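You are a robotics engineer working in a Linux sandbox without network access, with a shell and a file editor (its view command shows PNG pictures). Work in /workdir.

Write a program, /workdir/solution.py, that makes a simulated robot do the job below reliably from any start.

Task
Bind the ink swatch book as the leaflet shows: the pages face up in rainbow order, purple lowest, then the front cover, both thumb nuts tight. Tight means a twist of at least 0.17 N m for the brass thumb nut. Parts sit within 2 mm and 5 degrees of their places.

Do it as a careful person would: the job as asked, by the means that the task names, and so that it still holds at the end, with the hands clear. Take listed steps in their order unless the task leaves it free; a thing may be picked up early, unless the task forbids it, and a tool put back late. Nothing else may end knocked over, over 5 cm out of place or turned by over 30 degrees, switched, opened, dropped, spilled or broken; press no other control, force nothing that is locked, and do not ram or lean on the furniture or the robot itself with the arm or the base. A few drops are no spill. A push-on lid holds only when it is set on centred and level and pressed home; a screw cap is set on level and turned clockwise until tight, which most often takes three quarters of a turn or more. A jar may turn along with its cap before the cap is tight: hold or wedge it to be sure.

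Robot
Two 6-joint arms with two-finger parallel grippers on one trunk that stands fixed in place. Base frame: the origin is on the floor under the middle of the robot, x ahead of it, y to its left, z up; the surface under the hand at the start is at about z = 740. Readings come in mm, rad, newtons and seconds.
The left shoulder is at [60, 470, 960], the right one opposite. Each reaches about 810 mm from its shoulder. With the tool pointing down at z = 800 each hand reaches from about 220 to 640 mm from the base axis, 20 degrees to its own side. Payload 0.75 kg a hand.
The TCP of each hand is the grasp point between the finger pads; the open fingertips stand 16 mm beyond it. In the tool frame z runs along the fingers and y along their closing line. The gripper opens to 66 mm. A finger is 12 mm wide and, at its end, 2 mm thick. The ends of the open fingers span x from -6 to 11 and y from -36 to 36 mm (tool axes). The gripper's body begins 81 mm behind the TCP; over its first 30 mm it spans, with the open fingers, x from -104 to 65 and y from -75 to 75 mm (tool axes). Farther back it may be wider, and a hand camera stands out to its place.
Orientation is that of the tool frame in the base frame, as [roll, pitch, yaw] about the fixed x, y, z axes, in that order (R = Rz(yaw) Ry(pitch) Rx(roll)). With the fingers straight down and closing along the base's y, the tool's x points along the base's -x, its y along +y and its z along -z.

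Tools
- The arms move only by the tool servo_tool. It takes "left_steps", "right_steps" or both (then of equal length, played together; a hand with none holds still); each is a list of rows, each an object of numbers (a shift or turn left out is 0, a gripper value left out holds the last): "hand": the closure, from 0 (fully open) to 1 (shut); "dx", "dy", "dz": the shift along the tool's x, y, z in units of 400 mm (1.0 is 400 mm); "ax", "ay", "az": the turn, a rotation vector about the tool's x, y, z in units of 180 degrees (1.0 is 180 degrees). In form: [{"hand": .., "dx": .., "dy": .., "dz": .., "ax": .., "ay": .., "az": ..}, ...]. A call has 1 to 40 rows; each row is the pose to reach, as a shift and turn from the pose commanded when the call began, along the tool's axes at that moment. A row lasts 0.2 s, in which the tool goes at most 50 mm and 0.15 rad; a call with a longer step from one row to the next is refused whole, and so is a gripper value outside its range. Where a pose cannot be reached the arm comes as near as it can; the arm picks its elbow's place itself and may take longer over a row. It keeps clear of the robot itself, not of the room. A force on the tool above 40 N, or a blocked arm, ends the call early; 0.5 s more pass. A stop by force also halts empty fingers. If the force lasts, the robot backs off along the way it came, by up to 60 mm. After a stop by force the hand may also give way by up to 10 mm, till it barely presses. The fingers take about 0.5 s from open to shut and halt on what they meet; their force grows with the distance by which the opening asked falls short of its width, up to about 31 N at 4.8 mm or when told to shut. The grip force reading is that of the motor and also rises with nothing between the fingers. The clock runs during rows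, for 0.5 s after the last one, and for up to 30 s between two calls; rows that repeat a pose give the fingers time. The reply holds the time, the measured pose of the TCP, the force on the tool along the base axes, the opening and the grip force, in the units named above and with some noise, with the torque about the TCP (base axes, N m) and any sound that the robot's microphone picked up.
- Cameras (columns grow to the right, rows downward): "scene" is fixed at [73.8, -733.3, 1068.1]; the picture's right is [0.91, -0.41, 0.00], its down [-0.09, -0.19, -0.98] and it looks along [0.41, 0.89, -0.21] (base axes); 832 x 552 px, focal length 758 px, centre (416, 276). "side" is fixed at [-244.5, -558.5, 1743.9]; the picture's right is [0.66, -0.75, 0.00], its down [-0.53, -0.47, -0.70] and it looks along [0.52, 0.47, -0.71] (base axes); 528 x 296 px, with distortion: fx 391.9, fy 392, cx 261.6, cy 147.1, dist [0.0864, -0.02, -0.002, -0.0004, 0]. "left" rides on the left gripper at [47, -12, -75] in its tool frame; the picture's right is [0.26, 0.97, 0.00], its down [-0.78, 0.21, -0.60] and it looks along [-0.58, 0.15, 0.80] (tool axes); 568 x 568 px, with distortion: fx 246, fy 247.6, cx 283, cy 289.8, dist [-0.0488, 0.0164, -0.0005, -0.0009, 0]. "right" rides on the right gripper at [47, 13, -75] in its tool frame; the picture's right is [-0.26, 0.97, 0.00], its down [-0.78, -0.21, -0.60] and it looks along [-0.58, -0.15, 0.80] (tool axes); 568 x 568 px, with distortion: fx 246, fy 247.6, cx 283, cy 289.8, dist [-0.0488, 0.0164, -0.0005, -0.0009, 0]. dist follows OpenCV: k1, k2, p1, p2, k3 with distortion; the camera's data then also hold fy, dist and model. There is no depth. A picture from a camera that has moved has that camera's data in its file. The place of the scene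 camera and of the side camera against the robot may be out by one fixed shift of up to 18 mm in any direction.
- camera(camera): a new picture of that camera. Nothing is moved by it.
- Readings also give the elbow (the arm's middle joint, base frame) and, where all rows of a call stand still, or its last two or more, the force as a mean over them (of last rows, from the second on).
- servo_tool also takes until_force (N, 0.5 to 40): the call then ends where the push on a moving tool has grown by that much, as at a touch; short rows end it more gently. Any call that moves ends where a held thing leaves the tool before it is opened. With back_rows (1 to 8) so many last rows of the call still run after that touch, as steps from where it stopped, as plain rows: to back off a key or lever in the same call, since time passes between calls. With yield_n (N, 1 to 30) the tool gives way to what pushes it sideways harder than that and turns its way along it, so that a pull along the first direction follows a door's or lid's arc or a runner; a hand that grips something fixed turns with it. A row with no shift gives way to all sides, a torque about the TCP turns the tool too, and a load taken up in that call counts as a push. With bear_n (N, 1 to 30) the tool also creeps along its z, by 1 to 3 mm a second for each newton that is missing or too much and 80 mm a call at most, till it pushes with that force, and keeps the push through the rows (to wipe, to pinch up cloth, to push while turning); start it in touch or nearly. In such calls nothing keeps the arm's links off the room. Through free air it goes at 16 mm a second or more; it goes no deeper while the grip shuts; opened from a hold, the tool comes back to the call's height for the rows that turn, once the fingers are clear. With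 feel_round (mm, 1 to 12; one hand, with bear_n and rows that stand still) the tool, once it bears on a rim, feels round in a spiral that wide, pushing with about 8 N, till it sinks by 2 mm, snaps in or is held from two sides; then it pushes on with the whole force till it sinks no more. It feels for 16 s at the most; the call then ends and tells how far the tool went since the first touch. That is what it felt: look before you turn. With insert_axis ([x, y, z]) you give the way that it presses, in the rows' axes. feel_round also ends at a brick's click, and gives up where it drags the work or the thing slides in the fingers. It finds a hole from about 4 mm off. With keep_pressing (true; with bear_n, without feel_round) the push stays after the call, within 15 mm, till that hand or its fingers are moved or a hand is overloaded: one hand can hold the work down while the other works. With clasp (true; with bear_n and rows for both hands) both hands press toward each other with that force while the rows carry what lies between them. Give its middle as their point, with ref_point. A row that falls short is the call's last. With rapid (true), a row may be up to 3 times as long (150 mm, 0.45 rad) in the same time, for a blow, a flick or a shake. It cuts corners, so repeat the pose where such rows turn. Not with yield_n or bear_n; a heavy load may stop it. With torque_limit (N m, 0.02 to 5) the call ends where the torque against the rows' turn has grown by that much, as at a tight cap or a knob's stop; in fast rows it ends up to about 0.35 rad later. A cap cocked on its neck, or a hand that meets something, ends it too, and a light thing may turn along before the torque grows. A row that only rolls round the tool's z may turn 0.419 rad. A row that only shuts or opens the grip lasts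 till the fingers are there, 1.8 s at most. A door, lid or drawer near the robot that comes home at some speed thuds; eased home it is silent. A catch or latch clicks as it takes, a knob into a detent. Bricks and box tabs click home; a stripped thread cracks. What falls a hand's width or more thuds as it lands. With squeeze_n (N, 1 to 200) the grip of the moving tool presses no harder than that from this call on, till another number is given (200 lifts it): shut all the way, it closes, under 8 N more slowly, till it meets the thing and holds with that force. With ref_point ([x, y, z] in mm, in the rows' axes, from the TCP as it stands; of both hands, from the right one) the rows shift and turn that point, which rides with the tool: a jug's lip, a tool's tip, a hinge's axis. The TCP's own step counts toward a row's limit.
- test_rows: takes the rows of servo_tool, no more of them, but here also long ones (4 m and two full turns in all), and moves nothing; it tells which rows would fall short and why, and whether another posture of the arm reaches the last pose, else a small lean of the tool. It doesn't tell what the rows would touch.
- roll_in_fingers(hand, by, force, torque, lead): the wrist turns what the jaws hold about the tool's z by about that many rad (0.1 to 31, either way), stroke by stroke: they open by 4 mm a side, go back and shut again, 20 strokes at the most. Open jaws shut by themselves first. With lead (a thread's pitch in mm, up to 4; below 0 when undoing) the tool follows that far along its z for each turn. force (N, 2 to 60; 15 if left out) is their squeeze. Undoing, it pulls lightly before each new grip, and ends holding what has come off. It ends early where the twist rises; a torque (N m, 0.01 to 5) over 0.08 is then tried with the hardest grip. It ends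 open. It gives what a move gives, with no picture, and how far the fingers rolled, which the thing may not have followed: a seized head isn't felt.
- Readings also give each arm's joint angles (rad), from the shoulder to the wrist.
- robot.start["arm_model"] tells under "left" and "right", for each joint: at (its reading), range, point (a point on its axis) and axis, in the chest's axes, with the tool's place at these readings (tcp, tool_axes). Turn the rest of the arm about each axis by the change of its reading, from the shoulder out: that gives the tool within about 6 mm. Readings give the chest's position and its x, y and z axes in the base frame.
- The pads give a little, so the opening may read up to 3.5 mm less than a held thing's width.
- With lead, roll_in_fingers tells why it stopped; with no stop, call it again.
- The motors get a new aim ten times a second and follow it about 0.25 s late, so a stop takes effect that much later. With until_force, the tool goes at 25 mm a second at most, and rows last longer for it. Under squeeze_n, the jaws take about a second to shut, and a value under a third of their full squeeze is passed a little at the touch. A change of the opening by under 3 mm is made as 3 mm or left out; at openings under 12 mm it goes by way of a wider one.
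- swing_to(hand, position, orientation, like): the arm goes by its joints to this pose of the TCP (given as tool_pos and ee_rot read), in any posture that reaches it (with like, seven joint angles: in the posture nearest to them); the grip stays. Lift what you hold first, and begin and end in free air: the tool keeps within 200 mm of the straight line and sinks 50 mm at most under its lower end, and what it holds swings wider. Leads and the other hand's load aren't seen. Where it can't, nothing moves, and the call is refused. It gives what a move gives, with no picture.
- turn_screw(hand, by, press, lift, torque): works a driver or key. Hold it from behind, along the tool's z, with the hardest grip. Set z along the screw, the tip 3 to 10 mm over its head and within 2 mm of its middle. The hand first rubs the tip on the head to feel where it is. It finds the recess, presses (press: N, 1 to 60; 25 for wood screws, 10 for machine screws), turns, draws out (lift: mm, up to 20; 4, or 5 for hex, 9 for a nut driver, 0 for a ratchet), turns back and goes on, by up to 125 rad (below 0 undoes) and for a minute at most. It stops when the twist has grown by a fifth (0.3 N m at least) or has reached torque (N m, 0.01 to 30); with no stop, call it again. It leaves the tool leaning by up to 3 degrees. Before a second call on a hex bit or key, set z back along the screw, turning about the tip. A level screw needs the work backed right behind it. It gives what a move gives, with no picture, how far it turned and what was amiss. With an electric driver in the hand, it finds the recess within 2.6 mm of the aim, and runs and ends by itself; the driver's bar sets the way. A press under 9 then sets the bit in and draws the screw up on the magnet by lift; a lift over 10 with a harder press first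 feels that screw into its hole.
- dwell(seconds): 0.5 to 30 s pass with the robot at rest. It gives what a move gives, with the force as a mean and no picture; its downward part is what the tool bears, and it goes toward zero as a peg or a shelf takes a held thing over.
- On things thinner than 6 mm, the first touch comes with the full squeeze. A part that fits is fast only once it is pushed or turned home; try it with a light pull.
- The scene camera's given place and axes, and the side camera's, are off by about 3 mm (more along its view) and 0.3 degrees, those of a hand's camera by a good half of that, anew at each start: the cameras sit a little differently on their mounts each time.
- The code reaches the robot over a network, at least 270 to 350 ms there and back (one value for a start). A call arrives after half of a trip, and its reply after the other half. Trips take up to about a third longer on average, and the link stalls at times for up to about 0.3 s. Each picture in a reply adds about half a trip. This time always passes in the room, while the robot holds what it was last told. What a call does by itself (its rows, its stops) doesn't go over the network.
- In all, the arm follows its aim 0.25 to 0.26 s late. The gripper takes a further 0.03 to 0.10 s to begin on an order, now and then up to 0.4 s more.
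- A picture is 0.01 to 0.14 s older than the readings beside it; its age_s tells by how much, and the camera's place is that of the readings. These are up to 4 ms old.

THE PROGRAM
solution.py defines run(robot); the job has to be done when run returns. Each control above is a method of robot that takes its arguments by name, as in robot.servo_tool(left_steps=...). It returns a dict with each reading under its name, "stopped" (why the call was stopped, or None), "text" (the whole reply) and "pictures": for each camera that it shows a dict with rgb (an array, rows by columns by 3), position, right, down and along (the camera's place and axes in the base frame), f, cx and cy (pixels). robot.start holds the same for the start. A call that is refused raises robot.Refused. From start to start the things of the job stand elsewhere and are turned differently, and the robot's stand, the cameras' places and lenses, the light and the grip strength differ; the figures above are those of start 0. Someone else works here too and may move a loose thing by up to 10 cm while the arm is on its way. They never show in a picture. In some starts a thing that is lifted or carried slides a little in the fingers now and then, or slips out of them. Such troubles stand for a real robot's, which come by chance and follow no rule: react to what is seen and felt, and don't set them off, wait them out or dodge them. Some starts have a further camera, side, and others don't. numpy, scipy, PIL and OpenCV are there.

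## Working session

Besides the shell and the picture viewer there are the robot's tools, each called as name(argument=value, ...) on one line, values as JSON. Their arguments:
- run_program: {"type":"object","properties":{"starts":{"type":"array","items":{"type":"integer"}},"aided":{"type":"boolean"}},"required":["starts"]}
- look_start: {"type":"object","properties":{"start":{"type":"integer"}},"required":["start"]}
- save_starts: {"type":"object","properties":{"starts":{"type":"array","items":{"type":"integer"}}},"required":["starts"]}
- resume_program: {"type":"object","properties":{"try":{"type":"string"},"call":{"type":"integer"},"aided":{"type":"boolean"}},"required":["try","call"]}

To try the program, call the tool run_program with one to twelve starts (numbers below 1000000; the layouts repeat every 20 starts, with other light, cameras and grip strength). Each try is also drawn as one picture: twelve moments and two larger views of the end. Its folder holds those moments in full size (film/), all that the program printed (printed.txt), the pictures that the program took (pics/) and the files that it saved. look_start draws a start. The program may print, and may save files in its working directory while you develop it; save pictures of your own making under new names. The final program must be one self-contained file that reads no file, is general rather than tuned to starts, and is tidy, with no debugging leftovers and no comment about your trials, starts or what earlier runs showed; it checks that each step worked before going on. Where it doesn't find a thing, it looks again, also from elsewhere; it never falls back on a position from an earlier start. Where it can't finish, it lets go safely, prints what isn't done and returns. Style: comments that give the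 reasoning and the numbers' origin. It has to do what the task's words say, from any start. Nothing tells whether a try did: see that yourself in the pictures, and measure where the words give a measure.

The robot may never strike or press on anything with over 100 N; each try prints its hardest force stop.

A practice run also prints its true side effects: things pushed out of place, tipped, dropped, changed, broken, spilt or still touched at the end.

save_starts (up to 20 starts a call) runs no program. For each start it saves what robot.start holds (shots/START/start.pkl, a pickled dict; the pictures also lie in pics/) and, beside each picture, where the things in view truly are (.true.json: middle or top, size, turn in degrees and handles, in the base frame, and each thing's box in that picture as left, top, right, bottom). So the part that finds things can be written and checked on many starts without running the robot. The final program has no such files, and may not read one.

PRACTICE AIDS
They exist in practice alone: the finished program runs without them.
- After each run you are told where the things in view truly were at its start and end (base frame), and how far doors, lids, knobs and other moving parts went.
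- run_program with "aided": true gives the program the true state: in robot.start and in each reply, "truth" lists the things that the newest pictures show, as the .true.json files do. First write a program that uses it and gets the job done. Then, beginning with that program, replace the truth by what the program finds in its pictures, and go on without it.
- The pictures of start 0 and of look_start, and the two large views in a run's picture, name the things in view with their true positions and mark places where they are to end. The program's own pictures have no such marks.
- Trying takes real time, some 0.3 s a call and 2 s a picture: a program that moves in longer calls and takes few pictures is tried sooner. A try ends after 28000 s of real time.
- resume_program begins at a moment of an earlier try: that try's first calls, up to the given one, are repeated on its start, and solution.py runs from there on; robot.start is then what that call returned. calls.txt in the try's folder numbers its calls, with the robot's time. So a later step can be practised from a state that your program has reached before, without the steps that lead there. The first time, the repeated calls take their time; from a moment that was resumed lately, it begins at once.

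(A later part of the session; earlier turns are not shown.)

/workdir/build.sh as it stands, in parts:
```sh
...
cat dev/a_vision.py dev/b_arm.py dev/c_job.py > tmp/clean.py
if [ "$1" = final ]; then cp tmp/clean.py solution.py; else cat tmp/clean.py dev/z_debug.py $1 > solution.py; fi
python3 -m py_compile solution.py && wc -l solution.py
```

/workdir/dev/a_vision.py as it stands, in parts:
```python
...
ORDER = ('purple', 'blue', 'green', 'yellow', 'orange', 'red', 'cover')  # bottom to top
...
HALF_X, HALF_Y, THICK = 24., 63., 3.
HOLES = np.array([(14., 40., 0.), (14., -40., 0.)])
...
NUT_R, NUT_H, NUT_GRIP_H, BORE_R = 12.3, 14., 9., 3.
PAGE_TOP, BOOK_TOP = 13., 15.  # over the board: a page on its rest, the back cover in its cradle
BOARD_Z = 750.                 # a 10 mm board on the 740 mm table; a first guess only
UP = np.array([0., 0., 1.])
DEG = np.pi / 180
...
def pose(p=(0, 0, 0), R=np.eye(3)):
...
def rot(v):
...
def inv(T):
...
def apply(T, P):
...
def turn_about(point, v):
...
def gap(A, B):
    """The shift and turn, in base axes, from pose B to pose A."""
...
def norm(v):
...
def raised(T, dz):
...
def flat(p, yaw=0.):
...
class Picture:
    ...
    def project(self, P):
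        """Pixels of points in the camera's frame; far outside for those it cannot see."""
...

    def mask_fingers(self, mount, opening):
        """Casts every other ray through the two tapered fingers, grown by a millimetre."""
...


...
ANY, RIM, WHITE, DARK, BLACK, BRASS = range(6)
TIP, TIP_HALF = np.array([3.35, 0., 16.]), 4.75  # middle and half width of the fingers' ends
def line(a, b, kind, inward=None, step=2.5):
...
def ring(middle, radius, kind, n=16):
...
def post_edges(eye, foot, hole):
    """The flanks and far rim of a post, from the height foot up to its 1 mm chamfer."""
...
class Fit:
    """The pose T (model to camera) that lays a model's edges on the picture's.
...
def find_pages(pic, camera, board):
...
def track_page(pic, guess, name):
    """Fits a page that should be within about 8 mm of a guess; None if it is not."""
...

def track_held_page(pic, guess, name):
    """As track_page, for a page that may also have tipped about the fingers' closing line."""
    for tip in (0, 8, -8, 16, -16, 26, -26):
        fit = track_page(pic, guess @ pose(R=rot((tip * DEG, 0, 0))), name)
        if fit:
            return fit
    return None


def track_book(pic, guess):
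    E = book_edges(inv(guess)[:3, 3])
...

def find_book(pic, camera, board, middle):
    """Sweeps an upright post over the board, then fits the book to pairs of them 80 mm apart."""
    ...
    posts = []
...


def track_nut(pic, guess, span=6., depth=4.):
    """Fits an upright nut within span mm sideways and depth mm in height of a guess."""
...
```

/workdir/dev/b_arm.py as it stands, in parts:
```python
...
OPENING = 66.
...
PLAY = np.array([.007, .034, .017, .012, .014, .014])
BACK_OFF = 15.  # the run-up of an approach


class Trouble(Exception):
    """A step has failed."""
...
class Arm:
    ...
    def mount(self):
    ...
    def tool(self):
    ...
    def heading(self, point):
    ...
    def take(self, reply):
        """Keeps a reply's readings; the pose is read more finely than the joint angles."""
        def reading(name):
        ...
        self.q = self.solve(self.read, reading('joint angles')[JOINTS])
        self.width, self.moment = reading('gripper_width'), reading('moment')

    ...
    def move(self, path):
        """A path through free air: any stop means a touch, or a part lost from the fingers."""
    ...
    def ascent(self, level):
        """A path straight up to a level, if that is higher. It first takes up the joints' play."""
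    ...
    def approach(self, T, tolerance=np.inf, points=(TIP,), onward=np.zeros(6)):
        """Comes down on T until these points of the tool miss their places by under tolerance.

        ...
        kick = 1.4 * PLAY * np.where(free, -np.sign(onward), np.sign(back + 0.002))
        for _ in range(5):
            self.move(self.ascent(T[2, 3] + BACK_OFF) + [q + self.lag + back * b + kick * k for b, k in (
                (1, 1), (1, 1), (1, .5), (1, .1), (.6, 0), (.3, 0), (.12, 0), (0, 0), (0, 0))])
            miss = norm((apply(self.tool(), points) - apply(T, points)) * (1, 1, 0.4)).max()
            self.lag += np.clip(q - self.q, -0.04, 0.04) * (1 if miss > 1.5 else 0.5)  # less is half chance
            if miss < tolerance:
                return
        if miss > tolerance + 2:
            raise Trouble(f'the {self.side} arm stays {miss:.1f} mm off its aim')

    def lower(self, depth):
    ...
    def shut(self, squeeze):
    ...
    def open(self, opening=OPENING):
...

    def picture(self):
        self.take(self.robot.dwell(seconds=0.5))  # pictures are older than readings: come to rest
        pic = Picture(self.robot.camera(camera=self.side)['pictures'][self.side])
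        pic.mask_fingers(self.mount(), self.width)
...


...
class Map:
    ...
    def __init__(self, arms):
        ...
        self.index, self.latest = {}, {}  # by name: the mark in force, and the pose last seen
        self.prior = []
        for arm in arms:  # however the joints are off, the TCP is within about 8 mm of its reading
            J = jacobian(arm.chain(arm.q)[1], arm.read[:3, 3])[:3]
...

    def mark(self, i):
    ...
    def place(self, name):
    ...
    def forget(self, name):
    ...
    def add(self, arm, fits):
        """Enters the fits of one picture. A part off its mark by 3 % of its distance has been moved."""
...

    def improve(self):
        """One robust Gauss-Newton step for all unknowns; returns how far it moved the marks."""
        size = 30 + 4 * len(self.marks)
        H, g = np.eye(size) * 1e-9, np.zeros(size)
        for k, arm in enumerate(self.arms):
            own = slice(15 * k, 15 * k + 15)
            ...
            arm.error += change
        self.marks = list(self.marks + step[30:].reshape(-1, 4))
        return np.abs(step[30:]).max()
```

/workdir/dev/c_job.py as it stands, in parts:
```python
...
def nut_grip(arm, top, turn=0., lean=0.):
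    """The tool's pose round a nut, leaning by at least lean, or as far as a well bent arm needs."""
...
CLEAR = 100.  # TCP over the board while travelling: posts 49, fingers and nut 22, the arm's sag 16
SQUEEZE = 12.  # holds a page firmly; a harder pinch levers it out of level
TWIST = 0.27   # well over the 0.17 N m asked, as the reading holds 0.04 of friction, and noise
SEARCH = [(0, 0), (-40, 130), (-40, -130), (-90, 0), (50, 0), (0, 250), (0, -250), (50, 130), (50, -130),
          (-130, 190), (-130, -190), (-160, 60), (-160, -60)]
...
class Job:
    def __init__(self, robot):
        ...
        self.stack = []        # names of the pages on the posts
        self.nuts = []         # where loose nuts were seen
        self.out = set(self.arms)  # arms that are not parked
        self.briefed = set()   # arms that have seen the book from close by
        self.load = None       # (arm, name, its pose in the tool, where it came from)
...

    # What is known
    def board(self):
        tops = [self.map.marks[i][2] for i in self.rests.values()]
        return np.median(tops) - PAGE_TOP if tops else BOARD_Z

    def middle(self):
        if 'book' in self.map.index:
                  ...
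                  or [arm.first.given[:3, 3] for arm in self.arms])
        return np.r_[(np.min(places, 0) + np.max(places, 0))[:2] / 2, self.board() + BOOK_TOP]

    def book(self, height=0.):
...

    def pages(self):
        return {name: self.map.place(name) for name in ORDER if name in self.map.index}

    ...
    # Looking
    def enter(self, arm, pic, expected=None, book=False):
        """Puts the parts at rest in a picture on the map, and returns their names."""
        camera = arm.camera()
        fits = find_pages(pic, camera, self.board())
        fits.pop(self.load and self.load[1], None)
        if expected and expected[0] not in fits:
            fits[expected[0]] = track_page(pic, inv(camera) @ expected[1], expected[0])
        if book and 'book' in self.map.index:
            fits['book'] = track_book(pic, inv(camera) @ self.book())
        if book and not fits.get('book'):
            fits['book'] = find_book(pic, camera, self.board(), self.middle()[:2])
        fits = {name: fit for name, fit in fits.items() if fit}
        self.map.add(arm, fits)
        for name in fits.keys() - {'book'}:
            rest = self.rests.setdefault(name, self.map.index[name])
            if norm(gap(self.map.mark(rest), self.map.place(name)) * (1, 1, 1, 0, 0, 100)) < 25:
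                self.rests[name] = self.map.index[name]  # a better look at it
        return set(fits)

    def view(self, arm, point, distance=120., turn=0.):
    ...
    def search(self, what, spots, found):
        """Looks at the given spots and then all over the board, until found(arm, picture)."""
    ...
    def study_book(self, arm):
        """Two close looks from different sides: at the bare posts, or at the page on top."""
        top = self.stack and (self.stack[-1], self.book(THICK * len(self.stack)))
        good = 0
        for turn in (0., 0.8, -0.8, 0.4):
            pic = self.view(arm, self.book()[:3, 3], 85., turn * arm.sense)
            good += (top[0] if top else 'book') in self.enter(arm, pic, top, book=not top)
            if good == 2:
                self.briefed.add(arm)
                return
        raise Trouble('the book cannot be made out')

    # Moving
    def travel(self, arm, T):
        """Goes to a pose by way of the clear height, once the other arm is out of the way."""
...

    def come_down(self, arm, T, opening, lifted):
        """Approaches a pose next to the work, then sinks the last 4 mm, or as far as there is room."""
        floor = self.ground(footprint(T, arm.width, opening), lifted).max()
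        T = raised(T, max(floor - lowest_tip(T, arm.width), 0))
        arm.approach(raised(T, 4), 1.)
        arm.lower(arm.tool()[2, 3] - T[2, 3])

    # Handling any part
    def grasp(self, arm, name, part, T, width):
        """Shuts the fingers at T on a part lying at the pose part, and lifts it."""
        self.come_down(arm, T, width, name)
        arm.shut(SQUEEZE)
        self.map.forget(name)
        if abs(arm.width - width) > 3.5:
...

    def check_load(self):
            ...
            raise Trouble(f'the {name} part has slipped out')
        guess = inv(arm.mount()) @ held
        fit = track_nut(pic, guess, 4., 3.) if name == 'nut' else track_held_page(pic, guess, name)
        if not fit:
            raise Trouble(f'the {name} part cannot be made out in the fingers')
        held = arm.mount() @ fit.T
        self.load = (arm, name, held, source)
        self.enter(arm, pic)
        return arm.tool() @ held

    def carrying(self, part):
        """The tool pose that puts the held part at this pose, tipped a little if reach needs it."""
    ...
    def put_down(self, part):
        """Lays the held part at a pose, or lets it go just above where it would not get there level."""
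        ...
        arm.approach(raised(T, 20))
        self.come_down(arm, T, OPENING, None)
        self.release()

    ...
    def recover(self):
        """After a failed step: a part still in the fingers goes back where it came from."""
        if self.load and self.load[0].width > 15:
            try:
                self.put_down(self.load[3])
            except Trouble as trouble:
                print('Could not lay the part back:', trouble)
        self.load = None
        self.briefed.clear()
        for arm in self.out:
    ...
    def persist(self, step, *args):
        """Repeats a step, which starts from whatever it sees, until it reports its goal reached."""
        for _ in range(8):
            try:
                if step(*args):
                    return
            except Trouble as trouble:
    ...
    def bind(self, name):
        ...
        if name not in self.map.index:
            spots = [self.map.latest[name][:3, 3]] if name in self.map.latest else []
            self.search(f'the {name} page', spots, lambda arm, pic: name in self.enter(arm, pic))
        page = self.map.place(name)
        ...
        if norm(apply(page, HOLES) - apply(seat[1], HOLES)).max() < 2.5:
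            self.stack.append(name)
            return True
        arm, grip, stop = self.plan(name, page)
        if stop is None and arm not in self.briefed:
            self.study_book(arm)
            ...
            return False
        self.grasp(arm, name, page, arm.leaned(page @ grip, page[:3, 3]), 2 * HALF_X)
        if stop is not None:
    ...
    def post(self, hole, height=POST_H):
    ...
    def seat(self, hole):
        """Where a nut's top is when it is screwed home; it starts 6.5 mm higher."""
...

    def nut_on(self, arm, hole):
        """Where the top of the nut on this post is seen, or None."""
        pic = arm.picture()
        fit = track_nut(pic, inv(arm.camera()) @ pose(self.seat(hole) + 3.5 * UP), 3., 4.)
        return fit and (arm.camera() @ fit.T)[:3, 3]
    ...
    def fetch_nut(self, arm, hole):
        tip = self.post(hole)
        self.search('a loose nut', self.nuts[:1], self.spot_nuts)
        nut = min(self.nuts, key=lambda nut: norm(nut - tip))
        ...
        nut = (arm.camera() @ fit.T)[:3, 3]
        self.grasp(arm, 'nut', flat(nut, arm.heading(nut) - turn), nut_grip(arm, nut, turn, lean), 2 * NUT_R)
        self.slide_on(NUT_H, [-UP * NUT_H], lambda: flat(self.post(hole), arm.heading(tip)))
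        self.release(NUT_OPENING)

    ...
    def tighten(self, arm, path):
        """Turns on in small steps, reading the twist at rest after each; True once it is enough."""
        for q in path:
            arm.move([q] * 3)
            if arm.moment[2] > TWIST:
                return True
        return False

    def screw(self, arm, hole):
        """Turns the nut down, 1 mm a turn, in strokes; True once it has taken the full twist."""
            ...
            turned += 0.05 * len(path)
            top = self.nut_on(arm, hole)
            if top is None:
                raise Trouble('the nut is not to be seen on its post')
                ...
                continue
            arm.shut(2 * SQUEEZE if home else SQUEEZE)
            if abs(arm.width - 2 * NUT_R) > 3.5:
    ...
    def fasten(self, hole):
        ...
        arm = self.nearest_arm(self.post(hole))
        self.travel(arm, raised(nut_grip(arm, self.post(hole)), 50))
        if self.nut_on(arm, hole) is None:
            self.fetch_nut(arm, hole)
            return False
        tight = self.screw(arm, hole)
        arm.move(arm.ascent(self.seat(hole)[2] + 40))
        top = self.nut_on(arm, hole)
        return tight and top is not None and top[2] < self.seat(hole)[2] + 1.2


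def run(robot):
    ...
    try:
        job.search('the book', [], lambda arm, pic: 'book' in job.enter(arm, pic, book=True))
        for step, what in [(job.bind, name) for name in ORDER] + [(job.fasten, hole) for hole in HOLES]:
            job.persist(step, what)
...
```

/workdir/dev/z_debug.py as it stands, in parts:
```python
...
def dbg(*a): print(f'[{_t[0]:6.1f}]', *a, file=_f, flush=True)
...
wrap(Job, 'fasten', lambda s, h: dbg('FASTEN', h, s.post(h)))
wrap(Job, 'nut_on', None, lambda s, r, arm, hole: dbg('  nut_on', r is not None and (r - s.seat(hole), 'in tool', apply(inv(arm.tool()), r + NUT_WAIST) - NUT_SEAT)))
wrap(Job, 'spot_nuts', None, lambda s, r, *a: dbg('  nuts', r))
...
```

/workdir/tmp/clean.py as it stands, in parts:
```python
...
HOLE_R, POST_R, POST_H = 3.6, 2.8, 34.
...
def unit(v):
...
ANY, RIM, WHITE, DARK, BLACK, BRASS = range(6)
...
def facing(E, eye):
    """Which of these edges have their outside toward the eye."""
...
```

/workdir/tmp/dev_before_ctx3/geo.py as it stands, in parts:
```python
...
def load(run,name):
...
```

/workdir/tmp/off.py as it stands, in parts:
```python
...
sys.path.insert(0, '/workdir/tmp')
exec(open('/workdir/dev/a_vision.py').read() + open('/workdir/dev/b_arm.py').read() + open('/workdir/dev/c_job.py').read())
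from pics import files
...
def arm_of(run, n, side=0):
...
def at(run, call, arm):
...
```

View /workdir/tmp/a.png

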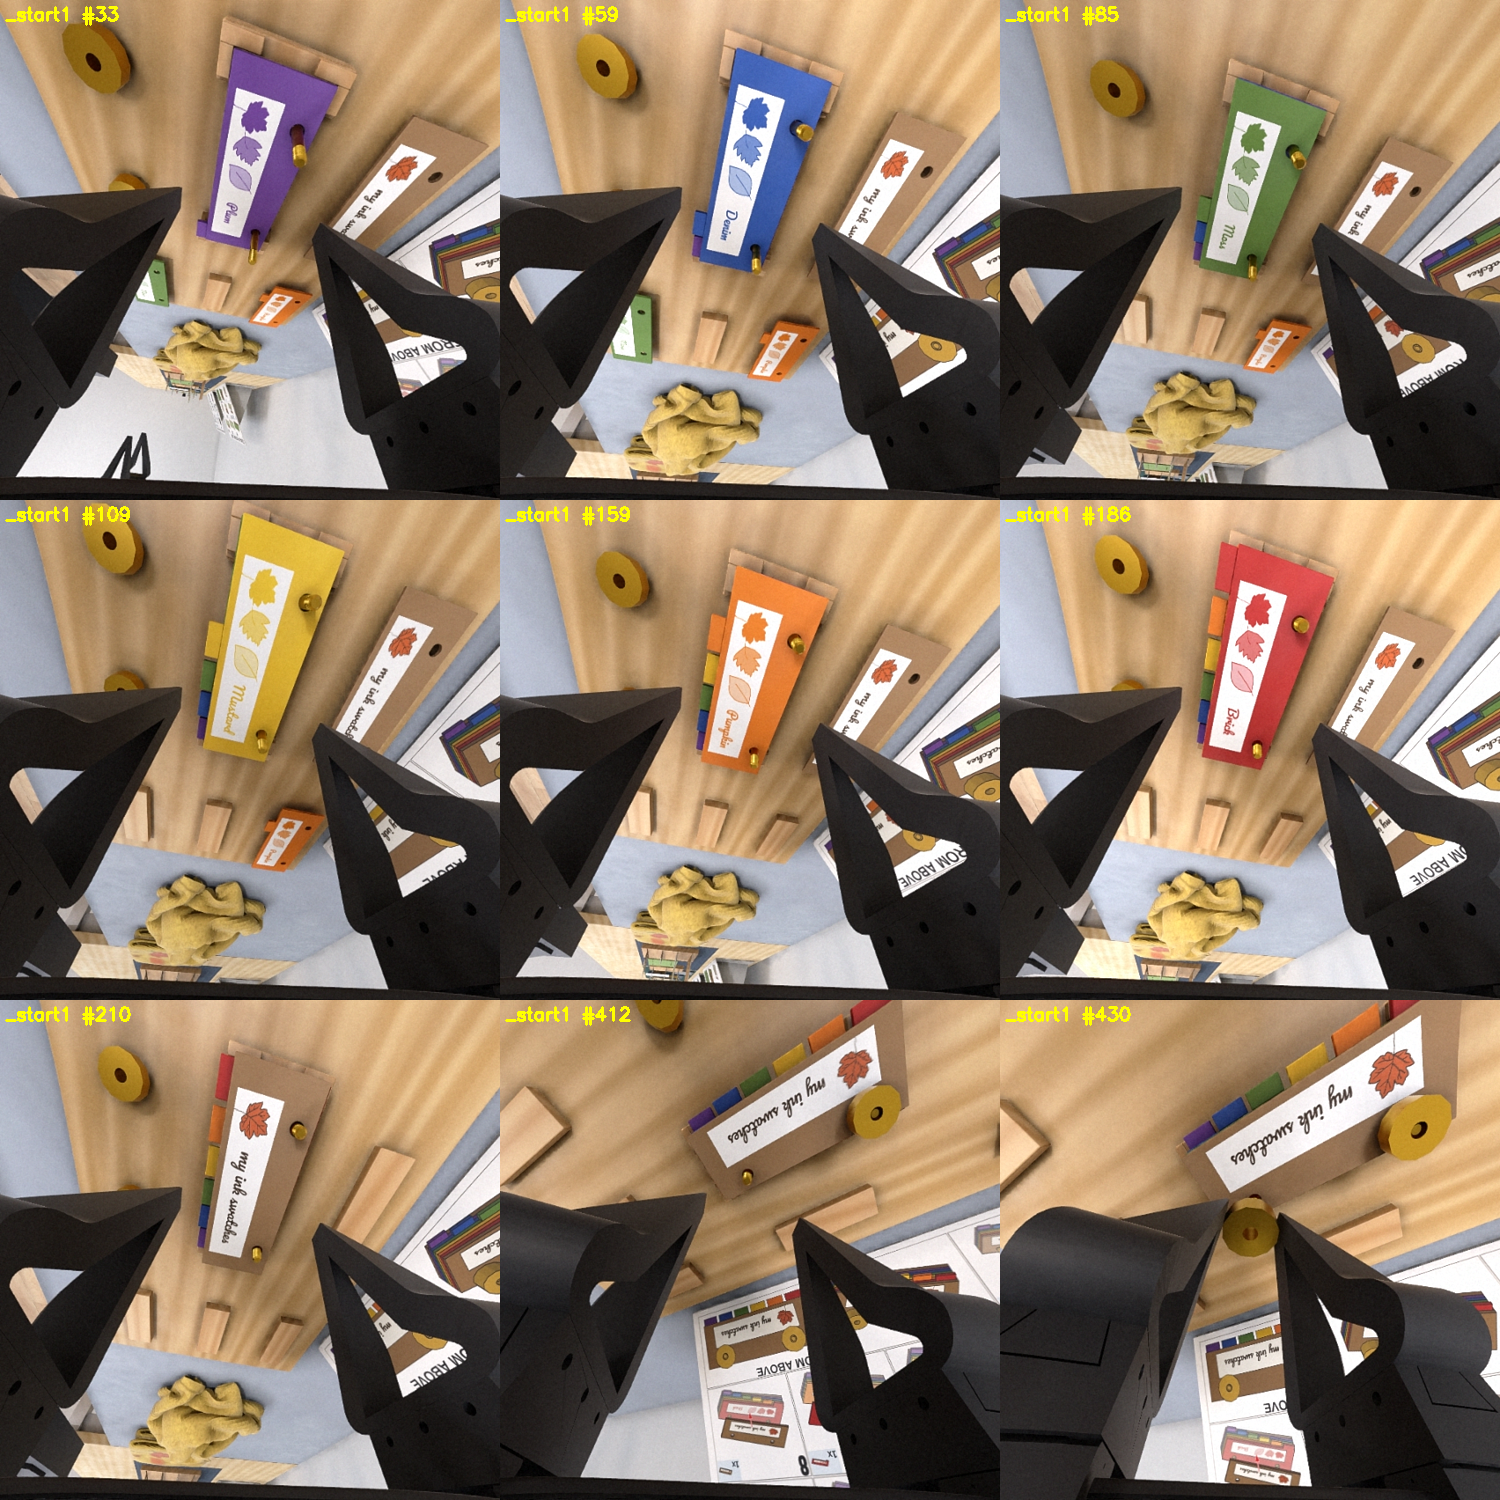

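```bash
cd /workdir && rm -rf tmp/dev_ctx4 && cp -r dev tmp/dev_ctx4 && python3 - <<'E'
import re
def sub(path, old, new, n=1):
    s=open(path).read(); assert s.count(old)>=1, old; assert n!=1 or s.count(old)==1, ('many', old)
    open(path,'w').write(s.replace(old,new))
A,B,C='dev/a_vision.py','dev/b_arm.py','dev/c_job.py'
# --- vision
sub(A,'''    def mask_fingers(self, mount, opening):''','''    def mask_nut(self, T):
        """Leaves out what a nut at about this pose hides."""
        outline = np.vstack([ring(-UP * h, NUT_R + 1.5, ANY)[:, :3] for h in (-1, NUT_H)])
        uv = self.project(apply(T, outline))
        if uv.min() > -999:
            cv2.fillConvexPoly(self.free, cv2.convexHull(np.int32(uv)), 0)

    def mask_fingers(self, mount, opening):''')
sub(A,'''def track_held_page(pic, guess, name):
    """As track_page, for a page that may also have tipped about the fingers' closing line."""
    for tip in (0, 8, -8, 16, -16, 26, -26):
        fit = track_page(pic, guess @ pose(R=rot((tip * DEG, 0, 0))), name)
        if fit:
            return fit
    return None


''','')
sub(A,'''def find_book(pic, camera, board, middle):''','''def track_posts(pic, page, height):
    """The book under a fitted page: the posts stand within the 0.8 mm play of its holes.

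    The posts' lowest 4 mm mirror the page and are left out.
    """
    guess = page.T @ pose(-UP * height)
    E = np.vstack([post_edges(inv(guess)[:3, 3], height + 4, hole) for hole in HOLES])
    fit = Fit(pic, guess, E, (3, 2, 2), (.6, .6, .05, .001, .001, .005))
    fit.cov += page.cov
    return fit


def find_book(pic, camera, board, middle):''')
s=open(A).read()
s+='''

def track_held(pic, mount, held, name):
    """Fits a part in the fingers, where it may have slid, or tipped about their closing line."""
    fits = []
    for tip in (0, 8, -8, 16, -16, 24, -24, 34, -34):
        guess = inv(mount) @ turn_about(TIP - 4 * UP, (0, tip * DEG, 0)) @ held
        fits.append(track_nut(pic, guess, 4., 3.) if name == 'nut' else track_page(pic, guess, name))
        if fits[-1] and fits[-1].share > 0.8:
            break
    return max(filter(None, fits), key=lambda f: f.share, default=None)
'''
open(A,'w').write(s)
# --- arm
sub(B,'''        self.width, self.moment = reading('gripper_width'), reading('moment')''','''        self.width, self.force, self.moment = map(reading, ('gripper_width', 'ft_force', 'moment'))''')
sub(B,'''        for _ in range(5):
            self.move(self.ascent(T[2, 3] + BACK_OFF) + [q + self.lag + back * b + kick * k for b, k in (
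                (1, 1), (1, 1), (1, .5), (1, .1), (.6, 0), (.3, 0), (.12, 0), (0, 0), (0, 0))])
            miss = norm((apply(self.tool(), points) - apply(T, points)) * (1, 1, 0.4)).max()
            self.lag += np.clip(q - self.q, -0.04, 0.04) * (1 if miss > 1.5 else 0.5)  # less is half chance
            if miss < tolerance:
                return
        if miss > tolerance + 2:
            raise Trouble(f'the {self.side} arm stays {miss:.1f} mm off its aim')
''','''        for run in range(10):
            self.move(self.ascent(T[2, 3] + BACK_OFF) + [q + self.lag + back * b + kick * k for b, k in (
                (1, 1), (1, 1), (1, .5), (1, .1), (.6, 0), (.3, 0), (0, 0), (0, 0))])
            if self.force[2] > TOUCH:
                raise Trouble(f'the {self.side} hand has met something')
            miss = norm((apply(self.tool(), points) - apply(T, points)) * (1, 1, 0.4)).max()
            # Landings scatter by about a millimetre, so a small miss is mostly chance.
            self.lag += np.clip(q - self.q, -0.04, 0.04) * np.clip(miss / 3, 0.3, 1)
            if miss < tolerance * (1 + run / 5):
                return
        raise Trouble(f'the {self.side} arm stays {miss:.1f} mm off its aim')
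''')
sub(B,'''BACK_OFF = 15.  # the run-up of an approach
''','''BACK_OFF = 15.  # the run-up of an approach
TOUCH = 8.      # friction alone shows as up to 3 N of upward force after an approach
''')
sub(B,'''    def picture(self):
        self.take(self.robot.dwell(seconds=0.5))  # pictures are older than readings: come to rest
''','''    def rest(self, seconds):
        self.take(self.robot.dwell(seconds=seconds))

    def picture(self):
        self.rest(0.5)  # pictures are older than readings: come to rest
''')
sub(B,'''        self.prior = []
''','''        self.board, self.heights = BOARD_Z, {}  # by mark, where known: its height over the board
        self.prior = []
''')
sub(B,'''        size = 30 + 4 * len(self.marks)
        H, g = np.eye(size) * 1e-9, np.zeros(size)
''','''        size = 30 + 4 * len(self.marks) + 1  # the last one is the board's level
        H, g = np.eye(size) * 1e-9, np.zeros(size)
        H[-1, -1], g[-1] = 10. ** -2, (BOARD_Z - self.board) / 10 ** 2
        for i, height in self.heights.items():
            miss, J = self.marks[i][2] - self.board - height, np.zeros(size)
            J[[30 + 4 * i + 2, -1]] = 1, -1
            weight = 1 / (0.3 ** 2 + miss ** 2 / 12)
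            H += weight * np.outer(J, J)
            g -= weight * J * miss
''')
sub(B,'''        self.marks = list(self.marks + step[30:].reshape(-1, 4))
''','''        self.marks = list(self.marks + step[30:-1].reshape(-1, 4))
        self.board += step[-1]
''')
sub(B,'''            for _ in range(8):
                if not fits or (again and not fresh) or self.improve() < 0.1:
                    break
            self.latest''','''            if fits and (fresh or not again):
                self.settle()
            self.latest''')
sub(B,'''    def improve(self):''','''    def fix_height(self, name, height):
        if self.index[name] not in self.heights:
            self.heights[self.index[name]] = height
            self.settle()

    def settle(self):
        for _ in range(8):
            if self.improve() < 0.1:
                break

    def improve(self):''')
# --- job
sub(C,'''    def board(self):
        tops = [self.map.marks[i][2] for i in self.rests.values()]
        return np.median(tops) - PAGE_TOP if tops else BOARD_Z

''','')
sub(C,'self.board()','self.map.board',n=0)
sub(C,'''    def enter(self, arm, pic, expected=None, book=False):
        """Puts the parts at rest in a picture on the map, and returns their names."""
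        camera = arm.camera()
        fits = find_pages(pic, camera, self.map.board)
''','''    def enter(self, arm, pic, expected=None, book=False):
        """Puts the parts at rest in a picture on the map, and returns their names."""
        camera = arm.camera()
        for hole in self.fastened:
            pic.mask_nut(inv(camera) @ pose(self.seat(hole)))
        fits = find_pages(pic, camera, self.map.board)
''')
sub(C,'''        if book and 'book' in self.map.index:
            fits['book'] = track_book(pic, inv(camera) @ self.book())
        if book and not fits.get('book'):
            fits['book'] = find_book(pic, camera, self.map.board, self.middle()[:2])
        fits = {name: fit for name, fit in fits.items() if fit}
        self.map.add(arm, fits)
        for name in fits.keys() - {'book'}:
            rest = self.rests.setdefault(name, self.map.index[name])
            if norm(gap(self.map.mark(rest), self.map.place(name)) * (1, 1, 1, 0, 0, 100)) < 25:
                self.rests[name] = self.map.index[name]  # a better look at it
        return set(fits)
''','''        if book and self.stack:
            top = fits.get(self.stack[-1])
            fits['book'] = top and track_posts(pic, top, THICK * len(self.stack))
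        elif book:
            fits['book'] = ('book' in self.map.index and track_book(pic, inv(camera) @ self.book())
                            or find_book(pic, camera, self.map.board, self.middle()[:2]))
        fits = {name: fit for name, fit in fits.items() if fit}
        if book == 'anew' and 'book' in fits:
            for name in fits:
                self.map.forget(name)
        self.map.add(arm, fits)
        for name in fits:
            if name == 'book' or name in self.stack:
                self.map.fix_height(name, BOOK_TOP + THICK * ['book', *self.stack].index(name))
                continue
            rest = self.map.mark(self.rests.setdefault(name, self.map.index[name]))
            if norm(gap(rest, self.map.place(name)) * (1, 1, 1, 100, 100, 100)) < 25:
                self.rests[name] = self.map.index[name]  # the latest look is the best
                self.map.fix_height(name, PAGE_TOP)
        return set(fits)
''')
sub(C,'''        self.nuts = []         # where loose nuts were seen
''','''        self.nuts = []         # where loose nuts were seen
        self.fastened = []     # the holes with a tight nut on them
''')
sub(C,'''        """Two close looks from different sides: at the bare posts, or at the page on top."""
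        top = self.stack and (self.stack[-1], self.book(THICK * len(self.stack)))
        good = 0
        for turn in (0., 0.8, -0.8, 0.4):
            pic = self.view(arm, self.book()[:3, 3], 85., turn * arm.sense)
            good += (top[0] if top else 'book') in self.enter(arm, pic, top, book=not top)
            if good == 2:
                self.briefed.add(arm)
                return
        raise Trouble('the book cannot be made out')
''','''        """Two close looks from different sides."""
        good = 0
        for turn in (0., 0.8, -0.8, 0.4):
            pic = self.view(arm, self.book()[:3, 3], 85., turn * arm.sense)
            good += 'book' in self.enter(arm, pic, self.top(), book=True)
            if good == 2:
                self.briefed.add(arm)
                return
        self.seek_book()
        raise Trouble('the book is not where it was')

    def seek_book(self):
        self.search('the book', [], lambda arm, pic: 'book' in self.enter(arm, pic, book=True))
''')
sub(C,'''    def pages(self):''','''    def top(self):
        """Name and pose of the stack's top page, if there is one."""
        return self.stack and (self.stack[-1], self.book(THICK * len(self.stack)))

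    def pages(self):''')
sub(C,'''        job.search('the book', [], lambda arm, pic: 'book' in job.enter(arm, pic, book=True))
''','''        job.seek_book()
''')
sub(C,'''    def come_down(self, arm, T, opening, lifted):''','''    def come_down(self, arm, T, opening, lifted, tolerance):''')
sub(C,'''        arm.approach(raised(T, 4), 1.)
''','''        arm.approach(raised(T, 5), tolerance)
''')
sub(C,'then sinks the last 4 mm','then sinks the last 5 mm')
sub(C,'''    def grasp(self, arm, name, part, T, width):
        """Shuts the fingers at T on a part lying at the pose part, and lifts it."""
        self.come_down(arm, T, width, name)
        arm.shut(SQUEEZE)
''','''    def grasp(self, arm, name, part, T, width, squeeze):
        """Shuts the fingers at T on a part lying at the pose part, and lifts it."""
        self.come_down(arm, T, width, name, 1.)
        arm.shut(squeeze)
''')
sub(C,'''        guess = inv(arm.mount()) @ held
        fit = track_nut(pic, guess, 4., 3.) if name == 'nut' else track_held_page(pic, guess, name)
''','''        fit = track_held(pic, arm.mount(), held, name)
''')
sub(C,'''        self.load = (arm, name, held, source)
        self.enter(arm, pic)
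''','''        self.load = (arm, name, held, source)
        if name == 'nut':
            pic.mask_nut(fit.T)
        self.enter(arm, pic, name == 'nut' and self.top())
''')
sub(C,'''        self.come_down(arm, T, OPENING, None)
''','''        self.come_down(arm, T, OPENING, None, 2.)
''')
sub(C,'''        if self.load and self.load[0].width > 15:
            try:
                self.put_down(self.load[3])
            except Trouble as trouble:
                print('Could not lay the part back:', trouble)
        self.load = None
''','''        if self.load:
            arm, name, held, source = self.load
            arm.rest(2.)  # empty fingers have shut by then
            if arm.width < 15:
                self.lost[name] = [(arm.tool() @ held)[:3, 3] * (1, 1, 0) + self.map.board * UP]
            else:
                try:
                    self.put_down(source)
                except Trouble as trouble:
                    print('Could not lay the part back:', trouble)
        self.load = None
''')
sub(C,'''        self.out = set(self.arms)''','''        self.lost = {}         # by name, the spot under the hand when a part slipped out
        self.out = set(self.arms)''')
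sub(C,'''            spots = [self.map.latest[name][:3, 3]] if name in self.map.latest else []
''','''            spots = self.lost.pop(name, []) + [T[:3, 3] for n, T in self.map.latest.items() if n == name]
''')
sub(C,'''            self.stack.append(name)
            return True
''','''            self.stack.append(name)
            self.map.fix_height(name, BOOK_TOP + THICK * len(self.stack))
            return True
''')
sub(C,'page[:3, 3]), 2 * HALF_X)','page[:3, 3]), 2 * HALF_X, SQUEEZE)')
sub(C,'''SQUEEZE = 12.  # holds a page firmly; a harder pinch levers it out of level
TWIST = 0.27   # well over the 0.17 N m asked, as the reading holds 0.04 of friction, and noise
''','''SQUEEZE, HARDEST = 12., 200.  # the first holds a page firmly; a harder pinch levers it out of level
TWIST = 0.33  # the 0.17 N m asked, 0.04 of friction in the reading, and four times its noise
''')
sub(C,'''    def nut_on(self, arm, hole):
        """Where the top of the nut on this post is seen, or None."""
        pic = arm.picture()
''','''    def nut_on(self, arm, pic, hole):
        """Where the top of the nut on this post is seen, or None."""
''')
sub(C,'''        self.nuts = [nut for nut in found if nut[2] < self.map.board + NUT_H + 8]
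''','''        # The leaflet, with its drawings of nuts, stands just behind the board's far edge.
        self.nuts = [nut for nut in found if nut[2] < self.map.board + NUT_H + 8
                     and nut[0] < self.book()[0, 3] + 140]
''')
sub(C,"self.search('a loose nut', self.nuts[:1], self.spot_nuts)","self.search('a loose nut', self.lost.pop('nut', []) + self.nuts[:1], self.spot_nuts)")
sub(C,'''        self.grasp(arm, 'nut', flat(nut, arm.heading(nut) - turn), nut_grip(arm, nut, turn, lean), 2 * NUT_R)
''','''        self.grasp(arm, 'nut', flat(nut, arm.heading(nut) - turn), nut_grip(arm, nut, turn, lean),
                   2 * NUT_R, HARDEST)
''')
sub(C,'''        for q in path:
            arm.move([q] * 3)
            if arm.moment[2] > TWIST:
                return True
        return False
''','''        twists = [0.]
        for q in path:
            arm.move([q] * 3)
            twists.append(arm.moment[2])
            if np.mean(twists[-2:]) > TWIST:
                return True
        return False
''')
sub(C,'''            top = self.nut_on(arm, hole)
            if top is None:''','''            top = self.nut_on(arm, arm.picture(), hole)
            if top is None:''')
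sub(C,'arm.shut(2 * SQUEEZE if home else SQUEEZE)','arm.shut(HARDEST if home else SQUEEZE)')
sub(C,'''        self.travel(arm, raised(nut_grip(arm, self.post(hole)), 50))
        if self.nut_on(arm, hole) is None:
            self.fetch_nut(arm, hole)
            return False
        tight = self.screw(arm, hole)
        arm.move(arm.ascent(self.seat(hole)[2] + 40))
        top = self.nut_on(arm, hole)
        return tight and top is not None and top[2] < self.seat(hole)[2] + 1.2
''','''        self.travel(arm, raised(nut_grip(arm, self.post(hole)), 60))
        arm.approach(raised(nut_grip(arm, self.post(hole)), 42))
        pic = arm.picture()
        if self.nut_on(arm, pic, hole) is None:
            # The board is loose and creeps while a nut is turned: older looks no longer count.
            if 'book' not in self.enter(arm, pic, self.top(), book='anew'):
                self.study_book(arm)
            self.fetch_nut(arm, hole)
            return False
        tight = self.screw(arm, hole)
        arm.move(arm.ascent(self.seat(hole)[2] + 40))
        top = self.nut_on(arm, arm.picture(), hole)
        if tight and top is not None and top[2] < self.seat(hole)[2] + 1.5:
            self.fastened.append(hole)
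            return True
        return False
''')
sub('dev/z_debug.py',"lambda s, r, arm, hole: dbg('  nut_on'","lambda s, r, arm, pic, hole: dbg('  nut_on'")
E
./build.sh; cat > tmp/t4.py <<'E'
exec(open('/workdir/tmp/off.py').read())
ims=[]
for run,calls in (('011_start1',(33,59,85,109,159,186,210,412)),):
    for k,c in enumerate(calls):
        a,st=arm_of(run,210,0); pic=at(run,c,a); name=ORDER[min(k,6)]
        m=st['map']['marks'][st['map']['index']['book']]; h=3*(min(k,6)+1)
        G=inv(a.camera())@flat(m[:3]+UP*h,m[3])
        if c==412: pic.mask_nut(G@pose((14,40,14)))
        page=track_page(pic,G,name); f=track_posts(pic,page,h)
        print(c,name,page.share,f.share,f.seen,'posts-page',(inv(page.T)@f.T)[:3,3]+UP*h,'vs mark',gap(a.camera()@f.T,flat(m[:3],m[3]))*[1,1,1,57,57,57],np.sqrt(np.diag(f.cov))[:3])
        E=np.vstack([post_edges(inv(G@pose(-UP*h))[:3,3],h+4,hole) for hole in HOLES])
        im=draw(pic,[(f.T,E,f.matched)],6)
        for hole in HOLES:
            u,v=np.int32(pic.project(apply(f.T,hole+UP*28))*6); ims.append(im[max(v-150,0):max(v-150,0)+300,max(u-150,0):max(u-150,0)+300])
cv2.imwrite('tmp/a.png',np.vstack([np.hstack(ims[i:i+4]) for i in range(0,16,4)]))
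E
python3 tmp/t4.py
```

```text
1373 solution.py
33 purple 0.9087136929460581 0.7840909090909091 88 posts-page [-0.17  0.46 -0.  ] vs mark [ 0.33  1.55 -0.3   0.18  0.5   0.02] [0.08 0.16 0.15]
59 blue 0.9343629343629344 0.3625 80 posts-page [-0.36  0.29 -0.  ] vs mark [-0.04  1.15 -0.44  0.04 -0.09 -0.21] [0.15 0.09 0.13]
85 green 0.9382239382239382 0.6111111111111112 72 posts-page [-0.21  0.48 -0.  ] vs mark [-0.78  0.8  -0.66 -0.15  0.23  0.16] [0.09 0.11 0.16]
109 yellow 0.9613899613899614 0.28125 64 posts-page [-0.04  0.11 -0.  ] vs mark [-0.22  0.69 -0.43 -0.05 -0.03 -0.18] [0.15 0.12 0.12]
159 orange 0.9652509652509652 0.35714285714285715 56 posts-page [-0.67  0.08 -0.  ] vs mark [-1.11  0.75 -0.45 -0.02  0.6   0.08] [0.16 0.16 0.14]
186 red 0.85 0.4375 48 posts-page [-0.14 -0.66 -0.  ] vs mark [ 0.04 -0.15 -0.47  0.14  0.73 -0.11] [0.19 0.12 0.14]
210 cover 0.9253731343283582 0.575 40 posts-page [-0.48  0.38  0.  ] vs mark [-0.32  1.41 -0.79  0.01  0.53  0.3 ] [0.14 0.11 0.13]
412 cover 0.9295154185022027 0.6 20 posts-page [-0.19 -0.61  0.  ] vs mark [-1.64  1.05 -0.45  0.03  0.75 -0.3 ] [0.25 0.21 0.14]
```

View /workdir/tmp/a.png

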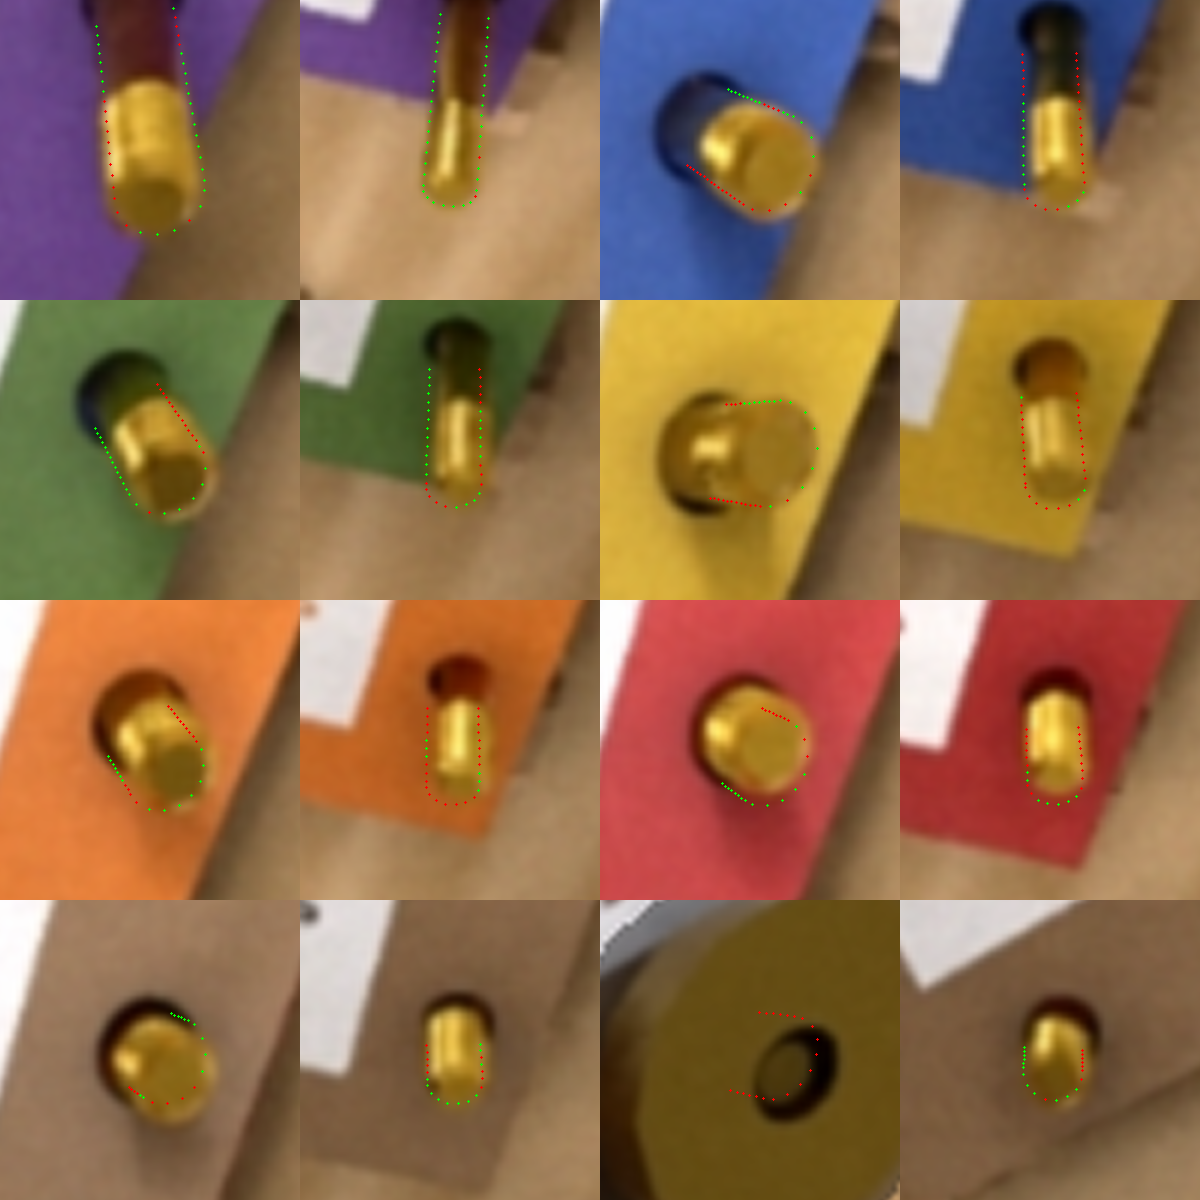

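```bash
cd /workdir && cat > tmp/t5.py <<'E'
exec(open('/workdir/tmp/off.py').read())
import re
POST_R=float(sys.argv[1]); mode=sys.argv[2]; CH=float(sys.argv[3])
_c=contrast
def contrast(o,i,kind):
    c=_c(o,i,kind); s=i-o
    if mode=='gb': return np.where(kind==BRASS,s[...,1]-s[...,2],c)
    if mode=='g2': return np.where(kind==BRASS,s[...,0]*.5+s[...,1]*.5-s[...,2]*.8,c)
    return c
def post_edges(eye, foot, hole):
    side = np.cross(UP, unit((eye - hole) * (1, 1, 0)))
    top = ring(hole + UP * (POST_H - CH), POST_R, BRASS, 24)
    return np.vstack([top[~facing(top, eye)]] + [
        line(hole + s * POST_R * side + UP * foot, hole + s * POST_R * side + UP * POST_H, BRASS, -s * side, 1.) for s in (-1, 1)])
ims=[]
for r in (1,2,3,4,5,7,18,19):
    run=f'011_start{r}'; L=open(f'runs/{run}/dbg.txt').read().split('\n')
    idx=[i for i,l in enumerate(L) if 'nut_on False' in l][:2]
    for k,i in enumerate(idx):
        c=int(re.search(r'#(\d+)',L[i-1]).group(1)); side=L[i-1].split()[-1]
        n=max(int(f.split('state')[1][:-4]) for f in glob.glob(f'runs/{run}/state*.pkl') if int(f.split('state')[1][:-4])<c)
        a,st=arm_of(run,n,int(side=='right')); pic=at(run,c,a); h=21
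        m=st['map']['marks'][st['map']['index']['book']]
        G=inv(a.camera())@flat(m[:3]+UP*h,m[3])
        if k: pic.mask_nut(G@pose((14,40,14)))
        page=track_page(pic,G,'cover')
        if not page: print(run,c,'no page'); ims.append(np.zeros((300,300,3),np.uint8)); continue
        f=track_posts(pic,page,h)
        print(run,c,'%.2f %.2f'%(page.share,f.share),f.seen,'posts-page',(inv(page.T)@f.T)[:3,3]+UP*h,'vs mark',apply(a.camera()@f.T,HOLES[k]+UP*34)-apply(flat(m[:3],m[3]),HOLES[k]+UP*34))
        E=np.vstack([post_edges(inv(G@pose(-UP*h))[:3,3],h+4,hole) for hole in HOLES])
        im=draw(pic,[(f.T,E,f.matched)],10)
        u,v=np.int32(pic.project(apply(f.T,HOLES[k]+UP*28))*10); ims.append(im[v-150:v+150,u-150:u+150])
cv2.imwrite('tmp/a.png',np.vstack([np.hstack(ims[i:i+4]) for i in range(0,16,4)]))
E
python3 tmp/t5.py 3.0 gb 0.7
```

```text
011_start1 213 0.81 1.00 31 posts-page [-0.27 -0.26 -0.  ] vs mark [ 0.42  0.74 -0.82]
011_start1 412 0.93 1.00 31 posts-page [ 0.32 -0.33  0.  ] vs mark [-0.85  1.24 -0.66]
011_start2 317 0.90 1.00 31 posts-page [-0.6   0.37 -0.  ] vs mark [ 0.39  1.07 -0.31]
011_start2 569 0.85 1.00 30 posts-page [ 0.07 -0.05 -0.  ] vs mark [-0.61  1.65 -0.83]Traceback (most recent call last):
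  File "/workdir/tmp/t5.py", line 31, in <module>
    im=draw(pic,[(f.T,E,f.matched)],10)
  File "<string>", line 18, in draw
IndexError: index 60 is out of bounds for axis 0 with size 60
```

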